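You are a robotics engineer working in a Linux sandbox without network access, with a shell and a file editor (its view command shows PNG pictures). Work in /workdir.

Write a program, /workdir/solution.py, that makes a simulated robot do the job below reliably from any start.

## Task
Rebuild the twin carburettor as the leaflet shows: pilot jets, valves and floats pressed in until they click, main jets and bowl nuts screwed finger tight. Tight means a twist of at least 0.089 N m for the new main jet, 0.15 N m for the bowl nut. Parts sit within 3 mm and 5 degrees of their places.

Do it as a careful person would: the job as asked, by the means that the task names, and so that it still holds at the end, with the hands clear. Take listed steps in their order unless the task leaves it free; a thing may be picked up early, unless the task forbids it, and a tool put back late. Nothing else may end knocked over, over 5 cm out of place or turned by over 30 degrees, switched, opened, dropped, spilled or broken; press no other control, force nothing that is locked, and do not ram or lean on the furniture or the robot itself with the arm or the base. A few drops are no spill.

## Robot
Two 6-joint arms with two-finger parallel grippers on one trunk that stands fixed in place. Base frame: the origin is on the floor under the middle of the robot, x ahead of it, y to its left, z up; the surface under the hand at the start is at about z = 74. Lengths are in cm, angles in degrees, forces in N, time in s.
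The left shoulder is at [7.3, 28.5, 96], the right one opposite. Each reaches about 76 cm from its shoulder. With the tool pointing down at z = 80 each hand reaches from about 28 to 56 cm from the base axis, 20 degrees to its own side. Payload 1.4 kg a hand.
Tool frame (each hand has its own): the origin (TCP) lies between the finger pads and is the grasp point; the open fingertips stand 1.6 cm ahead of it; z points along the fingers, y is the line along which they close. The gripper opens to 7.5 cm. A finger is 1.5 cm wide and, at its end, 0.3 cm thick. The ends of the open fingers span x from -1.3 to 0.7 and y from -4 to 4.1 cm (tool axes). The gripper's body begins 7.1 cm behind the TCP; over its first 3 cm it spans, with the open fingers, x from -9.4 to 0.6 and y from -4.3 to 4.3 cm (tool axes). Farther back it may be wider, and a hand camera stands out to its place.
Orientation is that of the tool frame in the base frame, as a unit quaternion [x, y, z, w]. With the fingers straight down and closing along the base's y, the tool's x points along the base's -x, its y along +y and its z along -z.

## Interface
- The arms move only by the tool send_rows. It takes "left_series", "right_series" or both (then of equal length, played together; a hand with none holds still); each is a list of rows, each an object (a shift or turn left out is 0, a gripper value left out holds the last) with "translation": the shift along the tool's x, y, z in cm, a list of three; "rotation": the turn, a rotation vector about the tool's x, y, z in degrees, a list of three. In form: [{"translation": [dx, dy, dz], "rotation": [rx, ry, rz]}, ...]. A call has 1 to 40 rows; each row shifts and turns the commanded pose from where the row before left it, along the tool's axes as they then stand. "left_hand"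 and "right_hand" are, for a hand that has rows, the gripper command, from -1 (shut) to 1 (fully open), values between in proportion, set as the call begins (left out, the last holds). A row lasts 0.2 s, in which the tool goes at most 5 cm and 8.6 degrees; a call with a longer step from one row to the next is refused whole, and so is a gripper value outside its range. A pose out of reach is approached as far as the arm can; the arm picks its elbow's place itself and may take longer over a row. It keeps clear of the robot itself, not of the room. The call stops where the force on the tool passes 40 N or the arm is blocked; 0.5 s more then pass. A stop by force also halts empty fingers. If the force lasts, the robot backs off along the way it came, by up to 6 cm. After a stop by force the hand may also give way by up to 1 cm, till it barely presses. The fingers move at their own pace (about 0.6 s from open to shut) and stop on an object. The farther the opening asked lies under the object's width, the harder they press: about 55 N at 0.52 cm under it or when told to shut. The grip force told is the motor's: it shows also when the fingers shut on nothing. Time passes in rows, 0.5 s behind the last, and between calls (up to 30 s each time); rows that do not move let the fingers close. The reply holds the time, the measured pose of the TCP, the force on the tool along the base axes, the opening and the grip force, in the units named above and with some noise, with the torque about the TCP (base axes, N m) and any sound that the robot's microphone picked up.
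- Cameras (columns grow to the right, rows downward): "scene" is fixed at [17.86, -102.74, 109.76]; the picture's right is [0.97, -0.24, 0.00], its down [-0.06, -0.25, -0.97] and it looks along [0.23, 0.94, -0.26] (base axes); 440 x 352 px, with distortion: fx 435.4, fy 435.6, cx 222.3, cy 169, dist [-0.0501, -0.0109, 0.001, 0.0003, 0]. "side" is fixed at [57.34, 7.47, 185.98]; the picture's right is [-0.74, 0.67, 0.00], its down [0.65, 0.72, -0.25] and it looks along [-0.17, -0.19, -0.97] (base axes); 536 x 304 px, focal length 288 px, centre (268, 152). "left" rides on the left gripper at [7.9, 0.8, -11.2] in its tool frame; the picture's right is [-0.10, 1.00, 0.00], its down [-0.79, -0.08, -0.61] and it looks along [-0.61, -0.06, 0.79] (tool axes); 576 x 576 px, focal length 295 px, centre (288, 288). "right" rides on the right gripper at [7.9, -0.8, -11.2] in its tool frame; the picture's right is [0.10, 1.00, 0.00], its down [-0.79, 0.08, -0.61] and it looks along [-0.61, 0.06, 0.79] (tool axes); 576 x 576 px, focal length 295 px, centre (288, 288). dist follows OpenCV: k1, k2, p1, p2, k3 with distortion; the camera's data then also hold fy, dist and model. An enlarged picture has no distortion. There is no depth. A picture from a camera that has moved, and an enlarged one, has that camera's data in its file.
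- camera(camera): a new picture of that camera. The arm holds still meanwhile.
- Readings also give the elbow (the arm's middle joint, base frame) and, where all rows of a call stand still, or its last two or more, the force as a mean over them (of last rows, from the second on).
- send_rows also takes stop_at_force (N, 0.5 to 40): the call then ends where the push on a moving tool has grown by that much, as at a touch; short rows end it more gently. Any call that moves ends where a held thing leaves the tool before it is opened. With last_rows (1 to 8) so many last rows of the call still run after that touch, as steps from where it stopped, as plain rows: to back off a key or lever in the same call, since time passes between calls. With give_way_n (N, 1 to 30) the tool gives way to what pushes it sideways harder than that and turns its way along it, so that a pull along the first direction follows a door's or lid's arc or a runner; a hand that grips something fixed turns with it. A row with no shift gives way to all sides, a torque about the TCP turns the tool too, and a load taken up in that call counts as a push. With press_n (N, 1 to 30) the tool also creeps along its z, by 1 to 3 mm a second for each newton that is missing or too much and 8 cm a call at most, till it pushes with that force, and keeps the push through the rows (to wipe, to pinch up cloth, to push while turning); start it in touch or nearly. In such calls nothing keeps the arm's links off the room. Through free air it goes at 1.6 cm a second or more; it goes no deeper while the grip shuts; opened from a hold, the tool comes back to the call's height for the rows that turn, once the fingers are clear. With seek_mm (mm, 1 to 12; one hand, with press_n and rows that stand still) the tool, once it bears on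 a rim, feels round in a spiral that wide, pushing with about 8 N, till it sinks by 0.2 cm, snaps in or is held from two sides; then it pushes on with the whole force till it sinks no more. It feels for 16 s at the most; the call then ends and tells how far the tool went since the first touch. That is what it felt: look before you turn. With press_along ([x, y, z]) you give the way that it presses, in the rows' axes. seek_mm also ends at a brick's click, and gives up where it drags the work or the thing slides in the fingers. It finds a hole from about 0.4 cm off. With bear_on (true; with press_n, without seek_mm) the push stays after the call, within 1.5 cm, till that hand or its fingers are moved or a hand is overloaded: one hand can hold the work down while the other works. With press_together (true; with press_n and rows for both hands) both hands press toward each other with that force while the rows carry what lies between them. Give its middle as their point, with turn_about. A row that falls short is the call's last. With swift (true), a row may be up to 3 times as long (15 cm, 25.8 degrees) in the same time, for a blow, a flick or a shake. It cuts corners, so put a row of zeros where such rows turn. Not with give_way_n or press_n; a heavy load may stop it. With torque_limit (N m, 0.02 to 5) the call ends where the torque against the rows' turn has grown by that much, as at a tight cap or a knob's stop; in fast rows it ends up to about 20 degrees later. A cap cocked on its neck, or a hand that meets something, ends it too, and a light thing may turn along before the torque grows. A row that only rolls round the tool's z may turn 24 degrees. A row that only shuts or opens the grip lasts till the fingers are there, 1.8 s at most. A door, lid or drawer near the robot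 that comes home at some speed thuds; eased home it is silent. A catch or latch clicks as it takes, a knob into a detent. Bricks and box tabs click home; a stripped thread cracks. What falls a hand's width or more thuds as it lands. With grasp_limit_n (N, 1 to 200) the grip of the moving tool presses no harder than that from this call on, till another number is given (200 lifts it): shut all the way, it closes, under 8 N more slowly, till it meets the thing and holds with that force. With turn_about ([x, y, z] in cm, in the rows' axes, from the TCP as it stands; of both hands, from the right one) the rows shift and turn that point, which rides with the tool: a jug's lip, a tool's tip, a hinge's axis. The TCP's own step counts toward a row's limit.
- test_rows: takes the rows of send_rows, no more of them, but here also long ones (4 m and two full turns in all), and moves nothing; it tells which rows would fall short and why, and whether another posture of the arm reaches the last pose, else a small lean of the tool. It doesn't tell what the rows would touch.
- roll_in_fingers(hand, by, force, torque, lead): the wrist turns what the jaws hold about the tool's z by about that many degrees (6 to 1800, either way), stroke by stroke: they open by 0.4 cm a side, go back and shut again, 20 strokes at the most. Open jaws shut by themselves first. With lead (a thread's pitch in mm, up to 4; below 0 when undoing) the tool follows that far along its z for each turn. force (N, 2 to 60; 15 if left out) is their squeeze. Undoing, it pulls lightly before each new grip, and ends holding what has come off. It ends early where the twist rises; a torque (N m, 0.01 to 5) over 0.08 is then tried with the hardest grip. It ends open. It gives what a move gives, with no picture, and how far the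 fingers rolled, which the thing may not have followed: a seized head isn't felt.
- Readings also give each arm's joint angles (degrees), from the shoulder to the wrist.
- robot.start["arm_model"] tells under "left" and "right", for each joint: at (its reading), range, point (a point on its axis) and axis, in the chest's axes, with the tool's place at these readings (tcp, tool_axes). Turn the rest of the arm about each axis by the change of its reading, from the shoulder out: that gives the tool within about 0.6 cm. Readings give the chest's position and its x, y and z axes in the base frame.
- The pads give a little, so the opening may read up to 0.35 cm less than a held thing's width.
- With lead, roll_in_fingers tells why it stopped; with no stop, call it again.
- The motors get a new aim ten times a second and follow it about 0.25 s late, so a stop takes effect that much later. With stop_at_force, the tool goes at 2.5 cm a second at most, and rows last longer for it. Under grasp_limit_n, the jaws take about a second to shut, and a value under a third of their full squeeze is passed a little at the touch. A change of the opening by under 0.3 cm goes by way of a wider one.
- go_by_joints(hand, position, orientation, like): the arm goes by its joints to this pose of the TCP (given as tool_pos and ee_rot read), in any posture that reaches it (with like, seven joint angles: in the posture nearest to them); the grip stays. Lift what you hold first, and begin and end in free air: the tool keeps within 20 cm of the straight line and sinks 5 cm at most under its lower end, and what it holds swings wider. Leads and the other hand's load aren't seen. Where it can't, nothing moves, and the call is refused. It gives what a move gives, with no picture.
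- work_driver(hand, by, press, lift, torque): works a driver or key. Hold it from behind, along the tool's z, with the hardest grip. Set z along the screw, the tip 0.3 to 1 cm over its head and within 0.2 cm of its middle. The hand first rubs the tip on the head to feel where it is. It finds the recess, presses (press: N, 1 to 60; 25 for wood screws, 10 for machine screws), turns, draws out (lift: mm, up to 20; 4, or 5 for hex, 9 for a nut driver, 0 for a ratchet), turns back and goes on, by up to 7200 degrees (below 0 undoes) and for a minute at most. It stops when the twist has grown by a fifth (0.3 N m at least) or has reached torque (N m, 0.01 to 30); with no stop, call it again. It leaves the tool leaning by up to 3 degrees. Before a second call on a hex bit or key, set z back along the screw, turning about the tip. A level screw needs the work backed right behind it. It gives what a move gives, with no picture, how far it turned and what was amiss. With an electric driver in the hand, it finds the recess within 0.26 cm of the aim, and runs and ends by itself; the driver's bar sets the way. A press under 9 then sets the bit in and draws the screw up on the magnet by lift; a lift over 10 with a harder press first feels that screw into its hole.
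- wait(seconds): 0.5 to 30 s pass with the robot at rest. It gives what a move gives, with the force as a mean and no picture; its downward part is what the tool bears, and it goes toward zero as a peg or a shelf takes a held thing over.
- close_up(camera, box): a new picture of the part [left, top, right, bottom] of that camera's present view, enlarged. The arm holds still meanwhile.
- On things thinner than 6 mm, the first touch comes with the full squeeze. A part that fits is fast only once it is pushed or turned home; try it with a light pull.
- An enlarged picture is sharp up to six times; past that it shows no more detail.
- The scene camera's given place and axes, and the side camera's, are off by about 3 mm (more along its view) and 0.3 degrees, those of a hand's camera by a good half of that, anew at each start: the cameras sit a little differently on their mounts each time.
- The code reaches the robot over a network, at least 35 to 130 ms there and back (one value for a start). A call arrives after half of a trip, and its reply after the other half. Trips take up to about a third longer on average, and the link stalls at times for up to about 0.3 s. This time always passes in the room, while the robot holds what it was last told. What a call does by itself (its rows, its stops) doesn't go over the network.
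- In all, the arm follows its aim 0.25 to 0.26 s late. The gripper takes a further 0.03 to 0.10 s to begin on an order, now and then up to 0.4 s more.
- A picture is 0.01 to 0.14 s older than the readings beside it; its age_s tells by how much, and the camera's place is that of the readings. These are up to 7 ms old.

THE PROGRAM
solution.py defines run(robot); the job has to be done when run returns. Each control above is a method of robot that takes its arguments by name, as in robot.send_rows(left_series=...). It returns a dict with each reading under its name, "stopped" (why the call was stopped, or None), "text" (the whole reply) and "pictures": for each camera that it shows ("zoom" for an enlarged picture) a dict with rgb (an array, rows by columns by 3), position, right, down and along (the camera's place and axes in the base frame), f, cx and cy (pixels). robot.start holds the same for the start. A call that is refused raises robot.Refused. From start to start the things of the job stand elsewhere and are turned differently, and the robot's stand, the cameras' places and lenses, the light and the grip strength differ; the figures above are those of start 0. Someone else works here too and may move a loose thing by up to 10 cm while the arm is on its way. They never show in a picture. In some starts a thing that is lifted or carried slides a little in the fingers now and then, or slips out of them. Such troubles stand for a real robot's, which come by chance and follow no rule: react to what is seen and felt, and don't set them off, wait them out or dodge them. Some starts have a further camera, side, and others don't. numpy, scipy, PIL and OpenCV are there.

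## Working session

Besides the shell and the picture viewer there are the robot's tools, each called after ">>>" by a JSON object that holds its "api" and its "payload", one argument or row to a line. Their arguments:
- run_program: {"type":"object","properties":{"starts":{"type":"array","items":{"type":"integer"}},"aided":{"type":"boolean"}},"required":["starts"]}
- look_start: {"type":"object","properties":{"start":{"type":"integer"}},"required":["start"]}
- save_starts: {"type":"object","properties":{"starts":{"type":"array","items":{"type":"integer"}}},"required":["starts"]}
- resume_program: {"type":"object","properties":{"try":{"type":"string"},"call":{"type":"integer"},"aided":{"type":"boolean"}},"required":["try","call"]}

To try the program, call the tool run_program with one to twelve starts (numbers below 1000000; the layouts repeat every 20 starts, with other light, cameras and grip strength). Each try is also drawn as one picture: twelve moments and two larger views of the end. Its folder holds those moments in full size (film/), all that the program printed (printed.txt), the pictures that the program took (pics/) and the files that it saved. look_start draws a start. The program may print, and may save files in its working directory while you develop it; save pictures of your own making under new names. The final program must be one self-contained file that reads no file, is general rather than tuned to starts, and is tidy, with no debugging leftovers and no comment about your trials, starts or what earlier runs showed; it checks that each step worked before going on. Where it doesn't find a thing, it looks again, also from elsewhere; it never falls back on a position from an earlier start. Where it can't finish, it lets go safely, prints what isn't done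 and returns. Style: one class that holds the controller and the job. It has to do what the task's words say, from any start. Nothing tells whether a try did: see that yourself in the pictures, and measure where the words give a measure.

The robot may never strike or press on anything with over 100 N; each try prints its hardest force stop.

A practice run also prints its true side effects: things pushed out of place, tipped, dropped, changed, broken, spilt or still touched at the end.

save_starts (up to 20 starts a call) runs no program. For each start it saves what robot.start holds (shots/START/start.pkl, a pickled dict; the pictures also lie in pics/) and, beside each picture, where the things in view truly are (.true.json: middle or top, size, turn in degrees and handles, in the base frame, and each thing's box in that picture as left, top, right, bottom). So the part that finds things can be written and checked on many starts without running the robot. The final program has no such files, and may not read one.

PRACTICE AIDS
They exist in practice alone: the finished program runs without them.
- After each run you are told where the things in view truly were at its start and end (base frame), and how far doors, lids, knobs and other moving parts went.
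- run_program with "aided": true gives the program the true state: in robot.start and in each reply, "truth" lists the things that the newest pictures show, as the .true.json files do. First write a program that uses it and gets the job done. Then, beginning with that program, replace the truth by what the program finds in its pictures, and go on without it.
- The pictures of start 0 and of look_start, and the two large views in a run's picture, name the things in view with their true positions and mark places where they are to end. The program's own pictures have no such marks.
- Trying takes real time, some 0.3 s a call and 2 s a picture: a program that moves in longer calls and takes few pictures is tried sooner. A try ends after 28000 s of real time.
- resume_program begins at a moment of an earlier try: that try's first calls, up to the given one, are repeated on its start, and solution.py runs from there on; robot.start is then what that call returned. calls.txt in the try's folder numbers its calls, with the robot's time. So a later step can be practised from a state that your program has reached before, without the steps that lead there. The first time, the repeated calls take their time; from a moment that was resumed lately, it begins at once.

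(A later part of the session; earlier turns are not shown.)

```bash
cd /workdir; for s in 0 3 9 14 18 7; do echo "== $s"; grep -E "DROP|TRUTH|FOUND|GASKET|SETBACK|CRASH|Error|tips down" runs/033_start$s/log.txt | sed 's/array//;s/\[\[.*//;s/  */ /g' | tr -d "'()" | cut -c1-330 | awk '/^DROP/{printf "%s ", $0; next} {print}' | sed 's/DROP //g;s/\(\.[0-9]\)[0-9]/\1/g'; done
```

```text
== 0
54 t103 FOUND [] []
float, [45.1, -0.8, 90.7] gasket, [53.4, 5.1, 88.3] bowl, [53.9, 17.0, 88.6] bowl nut, [37.6, 17.9, 85.6] 167 t310 FOUND [bowl nut] 
TRUTH [asket, [53.2, 4.7, 75.2], 18,  bowl, [52.5, 18.8, 76.5], 0, asket, [51.5, -41.1, 75.9], 0,  bowl, [51.3, -31.1, 76.5], 0, float, [46.6, 0.7, 75.9], 14, l nut, [31.4, 12.9, 75.1], 83, float, [33.9, -10.6, 75.2], 0]
float, [ 45.3, -13.5, 90.1] gasket, [ 50.6 , -20.3, 88.9] bowl, [ 51.4 , -25.6, 91.8] bowl nut, [ 52.9, -26.5, 90.2] 279 t506 FOUND [bowl nut, gasket, float] 
TRUTH [asket, [53.2, 4.7, 75.2], 18,  bowl, [52.5, 18.8, 76.5], 0, asket, [51.3, -26.7, 76.7], 49,  bowl, [50.0, -30.6, 76.5], 0, float, [46.6, 0.7, 75.9], 14, l nut, [31.4, 12.9, 75.1], 83, float, [6.9, -15.9, 7.5], 90]
279 t506 SETBACK the gasket cannot be brought to its seat
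GASKET True,
== 3
54 t97 FOUND [] []
float, [49.3, 26.9, 83.1 ] gasket, [53.5, 7.6, 88.7] bowl, [57.8, 6.4, 90.1] 120 t223 SETBACK the fingers missed the bowl nut
175 t326 FOUND [gasket] []
TRUTH [asket, [52.6, 8.7, 76.6], 12,  bowl, [58.5, 11.6, 77.0], 16, asket, [52.8, -41.0, 75.9], 0,  bowl, [53.2, -28.9, 76.5], 0, float, [46.5, 30.0, 75.2], 0, l nut, [44.7, 22.3, 76.7], 0, float, [36.1, -18.2, 75.2], 0]
float, [ 34.3, -19.7, 78.9 ] gasket, [ 53.3, -38.5 , 87.2] bowl, [ 53.6, -24.3, 92.1] 223 t402 SETBACK the bowl nut is not where it was
278 t500 FOUND [gasket] []
TRUTH [asket, [52.6, 8.7, 76.6], 12,  bowl, [58.5, 11.6, 77.0], 16, asket, [53.1, -41.1, 75.9], 0,  bowl, [52.4, -26.7, 76.5], 0, float, [46.5, 30.0, 75.2], 0, l nut, [44.7, 22.3, 76.7], 0, float, [33.8, -19.7, 75.2], 0]
GASKET True
== 9
54 t100 FOUND [] []
float, [49.3, 27.1, 79.3] gasket, [48.1, 11.9, 88.1] bowl, [49.3, 19.0, 87.8] bowl nut, [45.9, 9.9, 92.2] 171 t288 FOUND [bowl nut, float] 
TRUTH [asket, [39.1, 13.7, 74.9], 180,  bowl, [47.0, 25.3, 77.7], 24, asket, [47.8, -31.0, 75.9], 0,  bowl, [47.6, -11.8, 76.2], 5, float, [48.0, 28.9, 76.0], 0, l nut, [38.9, 14.4, 75.9], 83, float, [31.2, -38.0, 75.6], 11]
float, [ 41.2, -13.3, 86.6 ] gasket, [40.7, -4.5, 88.7] bowl, [38.3, -1.3, 92.1] 226 t395 SETBACK the bowl nut is not seen between the fingers
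281 t498 FOUND [bowl nut, bowl, float, pilot jet] 
TRUTH [asket, [39.1, 13.7, 74.9], 180,  bowl, [47.0, 25.3, 77.7], 24, asket, [49.4, -10.2, 74.1], 0,  bowl, [37.1, -10.0, 75.7], 180, float, [48.0, 28.9, 76.0], 0, l nut, [38.9, 14.4, 75.9], 83, float, [43.5, -11.7, 75.2], 0]
340 t633 FOUND [bowl nut, bowl, float, pilot jet] 
340 t633 SETBACK a board was in the way of the gasket
GASKET True,
340 t633 SETBACK the gasket cannot be brought to its seat
GASKET True,
== 14
54 t99 FOUND [] []
float, [35.6, 5.8, 82.7] gasket, [54.0, 15.6, 88.9] bowl, [55.3, 16.1, 89.2] bowl nut, [52.9, 7.4 , 92.7] 161 t291 FOUND [bowl nut, gasket] 
TRUTH [asket, [53.1, 18.4, 75.8], 18,  bowl, [57.4, 21.7, 76.6], 16, asket, [49.5, -26.8, 75.9], 0,  bowl, [50.5, -16.8, 76.5], 0, float, [34.3, 9.0, 75.2], 0, l nut, [57.0, 13.6, 75.9], 180, float, [39.7, -16.8, 76.0], 0]
float, [37.4 , -5.8, 83. ] gasket, [54.2 , -7.8, 89.3] bowl, [51.5, 1.6, 92.8] bowl nut, [45.6, 4.1, 90.1] 278 t498 FOUND [bowl nut, bowl, gasket] 
TRUTH [asket, [53.1, 18.4, 75.8], 18,  bowl, [57.4, 21.7, 76.6], 16, asket, [54.0, -12.3, 74.7], 174,  bowl, [49.4, -19.6, 76.5], 180, float, [34.3, 9.0, 75.2], 0, l nut, [57.0, 13.6, 75.9], 180, float, [36.8, -6.6, 75.2], 0]
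== 18
54 t103 FOUND [] []
float, [45.4, 16.2, 85.3 ] gasket, [42.6, -0.4, 88.7] bowl, [46.6, 14.9, 88.9 ] 114 t203 SETBACK the fingers missed the bowl nut
169 t308 FOUND [bowl nut] 
TRUTH [asket, [44.0, 3.2, 75.7], 6,  bowl, [46.6, 20.4, 76.5], 0, asket, [42.8, -41.0, 75.9], 0,  bowl, [42.8, -31.0, 76.5], 0, float, [31.3, 32.4, 75.2], 180, l nut, [-58.2, 96.6, 1.1], 83, float, [24.7, -17.0, 75.2], 0]
float, [ 22.5, -16.0, 78.2] gasket, [ 42.7, -18.7, 89.0] bowl, [ 42.6, -23.7, 89.4] 229 t411 SETBACK stopped in row 8 right hand: the held thing left the tool; the commanded pose is now the measured one
284 t512 FOUND [bowl nut, gasket] 
TRUTH [asket, [44.0, 3.2, 75.7], 6,  bowl, [46.6, 20.4, 76.5], 0, asket, [44.4, -24.2, 75.1], 4,  bowl, [42.9, -29.0, 76.7], 3, float, [31.3, 32.4, 75.2], 180, l nut, [-58.2, 96.6, 1.1], 83, float, [26.5, -17.1, 75.2], 0]
343 t654 FOUND [bowl nut, gasket] 
343 t654 SETBACK a board was in the way of the gasket
GASKET True,
402 t794 FOUND [bowl nut, gasket, pilot jet] 
402 t794 SETBACK a board was in the way of the gasket
GASKET True,
== 7
54 t103 FOUND [] []
float, [35.5, 0.7, 90.0] gasket, [41.1, 2.0, 89.0] bowl, [42.5, 9.0, 89.3] bowl nut, [39.5, 11.7, 85.3] 161 t295 FOUND [bowl nut, pilot jet] 
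TRUTH [asket, [43.5, 6.0, 75.9], 147,  bowl, [44.2, 13.1, 77.5], 0, asket, [42.8, -36.0, 75.9], 0,  bowl, [46.5, -24.7, 76.5], 0, float, [35.0, 14.5, 76.0], 0, l nut, [38.6, 14.0, 76.7], 0, float, [38.5, -49.5, 75.2], 0]
163 t329 SETBACK the float is not where it was
gasket, [ 43.3, -28.5, 88.3] bowl, [ 41.2, -14.2 , 91.9] bowl nut, [30.1, -1.7, 87.8] 267 t495 FOUND [bowl nut, bowl, pilot jet] 
TRUTH [asket, [43.5, 6.0, 75.9], 147,  bowl, [44.2, 13.1, 77.5], 0, asket, [43.4, -33.6, 76.2], 15,  bowl, [50.7, -32.4, 76.0], 170, float, [35.0, 14.5, 76.0], 0, l nut, [38.6, 14.0, 76.7], 0, float, [40.5, -57.6, 75.2], 0]
GASKET True
356 t678 FOUND [bowl nut, bowl, gasket, pilot jet] 
356 t678 SETBACK a board was in the way of the gasket
GASKET True,
```

```bash
cd /workdir && ls src dev runs | head -120 && wc -c src/*.py
```

```text
dev:
build.py
cal2.py
cal3.py
cal4.py
cal5.py
cal6.py
cal7.py
debug.py
ed.py
explib.py
found
free0.p
free13.p
kinfit.py
lg
lint.py
m_big.py
m_carb.py
m_fing.py
m_small.py
m_tray.py
meas.py
mkfound.py
mont.py
off.py
ov
plot.py
poses0.p
poses13.p
pv.py
recal.py
rings.py
sfm.py
smoke.py
sum
sv.py
t_close.py
t_close2.py
t_false.py
t_find.py
t_fr.py
t_held.py
t_insp.py
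t_lying.py
t_plan.py
t_show.py
t_why.py
x1.py
x2.py
x3.py
x4.py
x5.py
x6.py
x7.py
x_drop.py
x_eject.py
x_fric.py
x_full.py
x_lib.py
x_survey.py

runs:
002_start0
003_start0
004_start0
005_start0
005_start13
006_start0
007_start0
008_start0
009_start0
010_start0
010_start19
011_start0
012_start1
012_start2
012_start3
012_start4
012_start5
012_start6
012_start7
012_start8
012_start9
013_start10
013_start11
013_start12
013_start13
013_start14
013_start15
013_start16
013_start17
013_start18
014_start0
014_start1
014_start13
015_start13
015_start7
016_start7
017_start7
018_start0
018_start1
018_start13
018_start18
018_start5
018_start7
019_start13
019_start18
019_start7
020_start13
020_start18
020_start6
020_start7
021_start13
021_start18
021_start6
021_start7
022_start13
022_start5
022_start7
  7887 src/a_geometry.py
  5775 src/b_shapes.py
  8402 src/c_vision.py
 12154 src/d_things.py
  4599 src/e_calibration.py
 16097 src/f_finding.py
 15414 src/g_planning.py
  8291 src/h_control.py
 23962 src/i_handling.py
  5463 src/j_job.py
108044 total
```

```bash
cd /workdir && cat src/i_handling.py
```

```text
    # ------------------------------------------------------------ keeping track of things

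    def others(self, *apart):
        return [thing for thing in self.things if not any(thing is one for one in apart)]

    def loose(self, kind):
        return [thing for thing in self.things if thing.kind is kind and thing.chamber is None]

    def fitted(self, kind, chamber):
        return next((thing for thing in self.things if thing.kind is kind and thing.chamber == chamber), None)

    def lose(self, part, how):
        self.things = self.others(part)
        raise RuntimeError(f"the {part.kind.name} {how}")

    def seat_of(self, kind, chamber):
        return self.carb.pose @ CHAMBERS[chamber] @ kind.seat

    def own_seat(self, part):
        """The seat of a part that is in its chamber, turned about its axis as the part is."""
        return twisted_like(part.kind, self.seat_of(part.kind, part.chamber), part.pose)

    def large_seated(self, *apart):
        """The large parts on the carburettor, and the shape of its chambers with them."""
        large = [thing for thing in self.others(*apart) if thing.chamber is not None and not thing.kind.lying]
        return large, assembly(tuple((thing.kind.name, thing.chamber) for thing in large))

    def move_carb(self, pose):
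        change = pose @ inverse(self.carb.pose)
        self.carb.pose = pose
        for thing in self.things:
            if thing.chamber is not None:
                thing.pose = change @ thing.pose

    def search(self, wanted, attempt):
        """Looks over the bench for the things of the job, and then closely at doubtful spots for those still missing."""
        self.use(None)
        views = self.survey(min(attempt, 1))
        if self.carb is None:
            self.calibrate(views)
        self.show("survey", views)
        for view in views:
            prepare(view)
        self.things = [thing for thing in self.things
                       if thing.kind.seat is None and thing.kind is not TRAY or thing.pose[2, 3] > BENCH + RIM - 2]
        if self.carb:
            found = [one for one in find_large(Record(**{**vars(CARB), "shape": self.large_seated()[1]}), views, self.things[:1])
                     if one.proof > 0.42 and one.pose[:3, 0] @ self.carb.pose[:3, 0] > 0]
            self.move_carb(max(found, key=lambda one: one.proof, default=self.carb).pose)
        spots = find_things(views, self.things)
        del views
        self.trace("FOUND", [kind.name for kind in missing(self.things)], np.round(spots[:8], 1).tolist())
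        self.carb = next((thing for thing in self.things if thing.kind is CARB), None)
        if self.carb is None:
            raise RuntimeError("the carburettor is not to be seen")
        ranks = [rank + 5 * sum(length(spot - old) < 1.5 for old in self.inspected) for rank, spot in enumerate(spots)]
        for count, spot in enumerate(spots[i] for i in np.argsort(ranks)):
            lacking = any(kind.lying for kind in missing(self.things))
            if lacking and count < (8 if self.loose(wanted) else 8 + 4 * attempt) and vacant(self.things, spot, 0.5):
                self.inspect(spot)
        self.save("search")

    def go_and_see(self, point, turned):
        """Brings a hand's camera near the point; gives that arm, or None where there is no such place."""
        vantage = best_vantage(self.arms.values(), self.things, point, turned)
        if vantage:
            self.travel(self.use(vantage.hand), vantage.tool, 7.5)
        return vantage and self.arms[vantage.hand]

    def inspect(self, spot):
        """Looks at the spot from two sides, and takes note of a small part that stands or lies there."""
        views = [self.look(arm, spot, 9) for turned in (-45, 45) if (arm := self.go_and_see(spot, turned))]
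        found = find_closely(spot, views, self.things) if views else []
        self.show("inspect", views, spot, found)
        admit(found, [], self.things, 0.56)
        self.inspected += [spot] if vacant(self.things, spot, 0.5) else []

    def locate(self, arm, part, radius):
        """Looks for a resting part within radius of where it is thought to be.

        Tells whether it is there, or None where that place is out of sight.
        """
        kind, middle = part.kind, middle_of(part)
        view, screens = self.look(arm, middle, kind.size + 2 * radius), screens_near(self.others(part), middle)
        if not in_sight(kind, part.pose, view, screens):
            self.trace("out of sight")
            return None
        found = find_again(part, view, radius, screens)
        self.show("locate", view, looks(kind, part.pose), part.pose, found)
        if not proved(kind, found) or kind is GASKET and not shows_green(view, found.pose):
            return False
        part.pose = squared(kind, found.pose)
        return True

    def locate_boards(self, arm, point):
        """Measures the pose of a board that is close to the point."""
        for board in self.loose(TRAY):
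            if clearance(TRAY.shape, board.pose, [point], 4) < 4 and (view := self.look(arm, point, 18)):
                found = fit(TRAY.shape, board.pose, [view], [0.3, 0.3, 0.1, 0.1, 0.1, 1], np.geomspace(0.6, 0.1, 6),
                            screens_near(self.others(board), point))
                self.show("board", view, TRAY.shape, board.pose, found)
                if found.share > 0.3:
                    board.pose = found.pose

    def locate_carb(self, arm, chamber, width, *unproved):
        """Measures the carburettor's pose from the edges of its chambers and of the large parts on them."""
        middle, (large, shape) = (self.carb.pose @ CHAMBERS[chamber])[:3, 3], self.large_seated(*unproved)
        screens = screens_near(self.others(self.carb, arm.held, *large), middle)
        if arm.held:
            screens.append((arm.held.kind.shape, arm.tool @ arm.held.grip, 0.05))
        level = shift(*middle[:2], BENCH + RIM) @ turn("z", heading(self.carb.pose[:3, 0]))
        for reach, yaws, size in ((0.8, (0,), width), (3, range(-6, 7, 2), max(width, 24))):
            view = self.look(arm, middle, size)
            found = match(shape, [level @ turn("z", yaw) @ inverse(CHAMBERS[chamber]) for yaw in yaws], view, reach,
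                          [0.3, 0.3, 0.2, 0.4, 0.4, 1], screens)
            self.show("carb", view, shape, self.carb.pose, found)
            if found.share > 0.4:
                self.move_carb(found.pose)
                return
        raise RuntimeError("the carburettor is not where it was")

    def locate_held(self, arm):
        """Measures how the part lies in the fingers, unless other things hide it."""
        part, kind = arm.held, arm.held.kind
        middle = apply(arm.tool @ part.grip, kind.middle)
        screens = screens_near(self.others(part), middle)
        for margin, most in ((0.8, 24), (2.0, 60)) if arm.opening > part.width / 2 else ():
            view = self.look(arm, middle, kind.size + 2 * margin)
            if not in_sight(kind, view.tool @ part.grip, view, screens):
                return
            poses = [view.tool @ shift(*PAD) @ turn("y", swung) @ shift(*-PAD) @ part.grip
                     for swung in sorted(range(-most, most + 1, 6), key=abs)]
            found = match(kind.shape, poses, view, margin, [0.2, 0.2, 0.2, 1.5, 1.5, 3 if kind.period else 0],
                          screens, 1.25)
            self.show("held", view, kind.shape, view.tool @ part.grip, found)
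            if proved(kind, found):
                part.grip = inverse(view.tool) @ found.pose
                return
        raise RuntimeError(f"the {kind.name} is not seen in the hand")

    # ------------------------------------------------------------ handling

    def travel(self, arm, goal, opening=None):
        self.send(arm, route(arm, goal, self.others(arm.held), max(arm.opening, opening or 0)), opening, rest=2)

    def use(self, hand):
        """Parks the other arm and gives this one."""
        for arm in self.arms.values():
            parked = self.outlook(arm, *PARKED)
            if arm.hand != hand and length(arm.tool[:3, 3] - parked[:3, 3]) > 6:
                self.travel(arm, parked)
        return self.arms.get(hand)

    def arm_at_work(self):
        return min(self.arms.values(), key=lambda arm: length((arm.tool - self.carb.pose)[:3, 3]))

    def settle(self, arm, goal, tolerance, depth=0.2):
        """Small moves until the pads or the held part's pins are within tolerance (cm) sideways and depth in height.

        Each move lands a little at random, so the demand is eased from one to the next.
        """
        marks, wound = marks_of(arm), np.zeros(6)
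        for attempt in itertools.count():
            errors, ease = apply(goal, marks) - apply(arm.tool, marks), 0.015 * max(0, attempt - 1)
            if length(errors[:, :2]).max() < tolerance + ease and abs(errors[:, 2]).max() < depth + ease:
                self.trace("settled", attempt, errors[0])
                return
            if attempt > 12 or length((forward(arm.hand, arm.joints + wound) - arm.read)[:3, 3]) > 2:
                arm.command = arm.joints + wound
                raise RuntimeError("something holds the hand up")
            aim = nudged(arm.tool, offset(arm.tool, goal) * (0.85 if attempt else 1))
            self.send(arm, [aim], pace=0.6)
            wound += read_joints(arm.hand, arm.trim, aim, arm.swing) - arm.joints

    def pick(self, arm, part, carry):
        """Takes the part up as planned; tells False where it has to be planned anew."""
        take, station, planned = carry.take, carry.start, part.pose
        hold = inverse(planned) @ take.tool
        clear = apply(planned, part.kind.shape.corners)[:, 2].max() - apply(take.tool, TIP)[:, 2].min() + 0.4
        self.travel(arm, raised(take.tool, station.lift), free_opening(station, take))
        if not self.locate(arm, part, 1.5):
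            self.lose(part, "is not where it was")
        if take.room < 0.5 and part.pose[2, 3] < BENCH + 2:
            self.locate_boards(arm, middle_of(part))
            station.scene = surroundings(self.others(part), middle_of(part), 28)
        if not alike(planned, part.pose, 0.7, 10) or room_at(station, take, part.pose @ hold) < min(0, take.room - 0.15):
            return False
        for height in (clear, 0.25):
            self.settle(arm, raised(part.pose @ hold, height), 0.1, 0.25)
        if self.locate(arm, part, 0.6) is False:
            raise RuntimeError(f"the {part.kind.name} is not seen between the fingers")
        self.settle(arm, part.pose @ hold, 0.06, 0.08)
        if part.kind.lying and arm.opening > take.width + 0.45:
            self.send(arm, [], take.width + 0.1, rest=1)
        if part.kind is GASKET and (short := apply(hold, TIP)[:, 2].min()) > -0.05:
            self.send(arm, [raised(part.pose @ hold, -0.1 - short)], pace=0.2, rest=2, load=1.5)
            self.trace("tips down", short, self.reading[arm.hand + "_contact_force"])
        self.grasp(arm, part, take.width, part.kind.squeeze)
        self.send(arm, [raised(arm.tool, station.lift)], pace=0.8)
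        return True

    def grasp(self, arm, part, width, force):
        """Shuts the fingers, which centre the part and turn a hexagon's flats to themselves."""
        grip = inverse(arm.tool) @ part.pose
        grip[1, 3] -= apply(grip, part.kind.middle)[1]
        part.grip, part.width = grip @ turn("z", heading(grip[1]) - 90 if part.kind.lying else 0), width
        self.send(arm, [], 0, rest=1, grasp_limit_n=force)
        self.trace("shut", arm.opening, self.reading[arm.hand + "_gripper_force"], apply(inverse(part.grip), PAD))
        if not 0.8 * width - 0.1 < arm.opening < min(1.2 * width, width + 0.4):
            self.send(arm, [], max(width, arm.opening) + 0.5, rest=1)
            raise RuntimeError(f"the fingers missed the {part.kind.name}")
        arm.held = part

    def let_go(self, arm, spare, lift):
        """Opens the fingers and draws them up; where they jam, it tries other openings and rocks them a little."""
        part, tool = arm.held, arm.tool
        part.pose = squared(part.kind, tool @ part.grip)
        for attempt, less in enumerate((0, -0.05, 0.05, -0.12, 0.09, 0.14, -0.2, 0.07)):
            self.send(arm, [], part.width + spare - less, rest=1, grasp_limit_n=30)
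            sways = circle(0.6, 0, 4)[[0, 2, 1, 3] if attempt else []]
            self.send(arm, [shift(*sway + lift * UP) @ tool for sway in (*sways, 0)], pace=0.6, rest=1, load=-0.5 * (1 + attempt))
            self.trace("rose", arm.tool[:3, 3] - tool[:3, 3], arm.opening)
            if arm.tool[2, 3] > tool[2, 3] + 0.6 * lift:
                arm.held = None
                return
        self.send(arm, [tool], pace=0.6)
        raise RuntimeError(f"the fingers jam beside the {part.kind.name}")

    def bring(self, arm, station_at, pose):
        """Carries the held part until it hangs over the pose, however it lies or slides in the fingers."""
        part = arm.held
        for looked in range(5):
            station = station_at([arm], self.others(part), part.kind, pose, part)
            way = best_way(station, (arm.hand, 0))
            if way.cost == math.inf and looked:
                raise RuntimeError(f"the {part.kind.name} lies awkwardly in the fingers")
            if way.cost < math.inf:
                self.trace("bring", way.cost, way.room, np.degrees(backward(arm.hand, way.tool)).round())
                start, goal = arm.tool, raised(way.tool, station.lift)
                if not alike(start, goal, 0.6, 4):
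                    self.travel(arm, goal)
                if looked and alike(start, goal, 1.2, 12):
                    return
            self.locate_held(arm)
        raise RuntimeError(f"the {part.kind.name} keeps sliding in the fingers")

    def over(self, arm, pose, height):
        """The tool pose that holds the part that high over the pose, or over the nearest one that looks the same."""
        grip = arm.held.grip
        return raised(twisted_like(arm.held.kind, pose, arm.tool @ grip) @ inverse(grip), height)

    def height_over(self, arm, pose):
        pins = arm.held.kind.pins
        return float((apply(arm.tool @ arm.held.grip, pins) - apply(pose, pins))[:, 2].mean())

    def lower(self, arm, pose, height, most):
        """Lowers the held part step by step, bearing down with at most that many N; tells whether it got that low."""
        force = 0
        while (left := self.height_over(arm, pose)) > height and force <= most and not self.clicked:
            self.send(arm, [self.over(arm, pose, max(left - 0.45, height - 0.2))], pace=0.2, rest=1, load=force)
            self.trace("lower", force, self.rel(arm, pose))
            if self.height_over(arm, pose) > left - 0.15:
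                force += 1.7
        return left <= height or self.clicked

    def put_down(self, arm, pose):
        part, self.clicked = arm.held, False
        self.settle(arm, self.over(arm, pose, 0.6), 0.15)
        self.lower(arm, pose, -1.2, 2)
        self.send(arm, [arm.tool], pace=0.6)
        self.let_go(arm, 0.8, 3)
        if self.locate(arm, part, 1.2) is False:
            self.lose(part, "did not stay where it was put")

    def make_room(self, part):
        """Takes the board beside a part that no grip gets at by its rack, and slides it a little away."""
        board, move = best_slide(self.things, part)
        station = rest_station(self.arms.values(), self.others(board), TRAY, board.pose)
        way = cheapest_way(station)
        if way.cost == math.inf or self.slides == 2 or floor_at([board], middle_of(part)) > BENCH:
            self.lose(part, "cannot be brought to its seat")
        arm, self.slides = self.use(way.arm.hand), self.slides + 1
        self.travel(arm, raised(way.tool, station.lift), free_opening(station, way))
        self.settle(arm, way.tool, 0.15)
        self.send(arm, [], 0, rest=1, grasp_limit_n=25)
        self.attempt(lambda: self.send(arm, [shift(*move) @ arm.tool], pace=0.25))
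        self.send(arm, [], way.width + 0.8, rest=1)
        self.send(arm, [raised(arm.tool, station.lift)], pace=0.8)
        board.pose = shift(*move) @ board.pose
        self.search(part.kind, 0)

    # ------------------------------------------------------------ fitting

    def insert(self, arm, chamber):
        """Sets the held part into its seat or onto its thread, trying a little aside where it stands on a rim."""
        kind, self.clicked = arm.held.kind, False
        self.locate_carb(arm, chamber, kind.outlook + 3)
        seat = self.seat_of(kind, chamber)
        self.settle(arm, self.over(arm, seat, self.height_over(arm, seat) - 0.3), 0.15, 0.5)
        asides = np.vstack([circle(0, 0, 2), circle(0.12, 0, 4)[[2, 0, 1, 3]], circle(0.22, 0, 6)])
        for aside in apply(turn("z", heading(arm.tool[:3, 1]) - 90), asides):
            self.settle(arm, self.over(arm, shift(*aside) @ self.seat_of(kind, chamber), kind.entry + 0.5), 0.12)
            self.locate_carb(arm, chamber, kind.outlook)
            seat = shift(*aside) @ self.seat_of(kind, chamber)
            self.settle(arm, self.over(arm, seat, kind.entry + 0.25), 0.05)
            self.trace("hover", self.rel(arm, seat))
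            if self.lower(arm, seat, kind.entry - kind.sink, 3.5) and self.push_home(arm, seat):
                return
            self.send(arm, [raised(arm.tool, kind.entry + 0.9 - self.height_over(arm, seat))], pace=0.5, rest=1)
            self.locate_held(arm)
        raise RuntimeError(f"the {kind.name} does not go in")

    def push_home(self, arm, seat):
        """Takes a part that has entered down to its stop; one that has to click is pushed harder until it does."""
        kind = arm.held.kind
        if kind is GASKET:
            self.lower(arm, seat, 0.4, 1)
        for force in range(4, kind.push + 1, 3) if kind.push else () if kind is GASKET else (0, 3):
            self.send(arm, [self.over(arm, seat, kind.thread)], pace=0.3, rest=3, load=force)
            self.trace("press", force, self.rel(arm, seat))
            if self.clicked:
                break
        self.send(arm, [arm.tool], pace=0.6)
        return self.clicked or not kind.push

    def check_seated(self, arm, part):
        """Sees that the part sits in its place, looking from elsewhere too before it concludes that it doesn't.

        One that merely stands too high stays assigned to its chamber; one that is farther off counts as loose again.
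        """
        kind, chamber, error, part.done = part.kind, part.chamber, None, False
        top = apply(self.own_seat(part), (0, 0, kind.height + 0.05 if kind.lying else 4.5))
        for turned in (None, -45, 45, -75, 75):
            arm = arm if turned is None else self.go_and_see(top, turned)
            if arm:
                self.locate_carb(arm, chamber, kind.outlook + 3, part)
                part.pose = seat = self.own_seat(part)
                if self.locate(arm, part, 0.8) and part.pose[2, 3] > seat[2, 3] - 0.35:
                    error = offset(seat @ shift(*kind.middle), part.pose @ shift(*kind.middle))
                    self.trace("SEATED?", error)
                    if length(error[:3]) < 0.3 and length(error[3:5]) < 5 and not (kind.push and error[2] > 0.15):
                        part.pose, part.done = seat, True
                        return
        if error is None:
            self.lose(part, "is not seen in its place")
        part.pose = nudged(self.own_seat(part) @ shift(*kind.middle), error) @ shift(*-kind.middle)
        part.chamber = chamber if length(error[:2]) < 0.3 and length(error[3:5]) < 8 else None
        raise RuntimeError(f"the {kind.name} does not sit in its place")

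    def press_again(self, part):
        """Grips a part that stands too high in its seat and pushes it home once more; gives the arm that holds it."""
        kind, self.clicked = part.kind, False
        station = seat_station(self.arms.values(), self.others(part), kind, self.own_seat(part))
        way = cheapest_way(station)
        if way.cost == math.inf:
            raise RuntimeError(f"no hand has room to press the {kind.name}")
        arm, hold, proud = self.use(way.arm.hand), inverse(station.pose) @ way.tool, (part.pose - station.pose)[2, 3]
        self.travel(arm, raised(way.tool, station.lift), way.width + max(0.35, kind.release))
        for height, tolerance in ((0.9, 0.12), (0, 0.07)):
            self.locate_carb(arm, part.chamber, kind.outlook + 3, part)
            self.settle(arm, raised(self.own_seat(part) @ hold, proud + height), tolerance, tolerance + 0.03)
        if not self.attempt(self.grasp, arm, part, way.width, kind.squeeze):
            self.lose(part, "is not felt in its seat")
        self.push_home(arm, self.own_seat(part))
        return arm

    def take_head(self, part):
        """Grips a part that stands on its thread, where the hand has the longest stroke before it."""
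        kind, seat = part.kind, self.own_seat(part)
        part.pose = raised(seat, np.clip(part.pose[2, 3] - seat[2, 3], 0, kind.thread))
        plan = best_strokes(self.arms.values(), self.others(part), kind, part.pose)
        if plan.hand is None:
            raise RuntimeError(f"no hand has room to turn the {kind.name}")
        arm = self.use(plan.hand)
        self.travel(arm, raised(plan.tool, 1.6), kind.holds[0][2] + 1.2)
        for height, tolerance in ((0.3, 0.15), (0, 0.07)):
            if not self.locate(arm, part, 0.6):
                raise RuntimeError(f"the {kind.name} is not seen on its thread")
            yaw = heading(arm.tool[:3, 1]) - 90 - heading(part.pose[:3, 0])
            hold = hold_pose(kind.holds[0], yaw - wrap(yaw, 60), plan.pitch)
            self.settle(arm, raised(part.pose @ hold, height), tolerance, tolerance + 0.03)
        self.grasp(arm, part, kind.holds[0][2], 50)
        return arm

    def stroke(self, arm):
        """Turns the held part clockwise as far as the arm can; tells by how much, and if it bore its full twist.

        The joints' friction sets the stop by torque off early, so the last degrees are made in steps, each read at rest.
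        """
        twist, axis = arm.held.kind.twist, aimed(arm.tool @ arm.held.grip, UP)
        start, firm = self.over(arm, axis, 0), 0
        span = spin_range(arm, start, axis, -1, surroundings(self.others(arm.held), axis[:3, 3], 25), arm.opening)
        self.send(arm, [start], load=2)
        turned = span
        if not self.send(arm, [spun(start, axis, -degrees) for degrees in range(5, span + 1, 5)], load=2, torque_limit=twist):
            turned = wrap(heading(start[:3, 1]) - heading(arm.tool[:3, 1]) - 90) + 90
            while turned < span and firm < 2:
                turned += 3
                self.send(arm, [spun(start, axis, -turned)], rest=2, load=2)
                firm = firm + 1 if self.reading[arm.hand + "_ft_torque"][2] > twist else 0
                self.trace("tighten", turned, self.reading[arm.hand + "_ft_torque"][2], arm.opening)
        self.trace("stroke", span, wrap(heading(start[:3, 1]) - heading(arm.tool[:3, 1]) - 90) + 90, self.rel(arm, self.seat_of(arm.held.kind, arm.held.chamber)))
        self.send(arm, [arm.tool])
        return turned, firm == 2

    def screw(self, arm):
        """Screws the held part, which stands on its thread, tight; gives the arm that made the last stroke.

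        The threads take over two turns, so a part that is tight sooner has to prove so again in a fresh grip.
        """
        part, total, tight = arm.held, 0, False
        for _ in range(30):
            was_tight, (turned, tight) = tight, self.stroke(arm)
            total += turned
            self.let_go(arm, 1.2, 1.6)
            if tight and (was_tight or total > 900):
                return arm
            arm = self.take_head(part)
        raise RuntimeError(f"the {part.kind.name} does not get tight")
```

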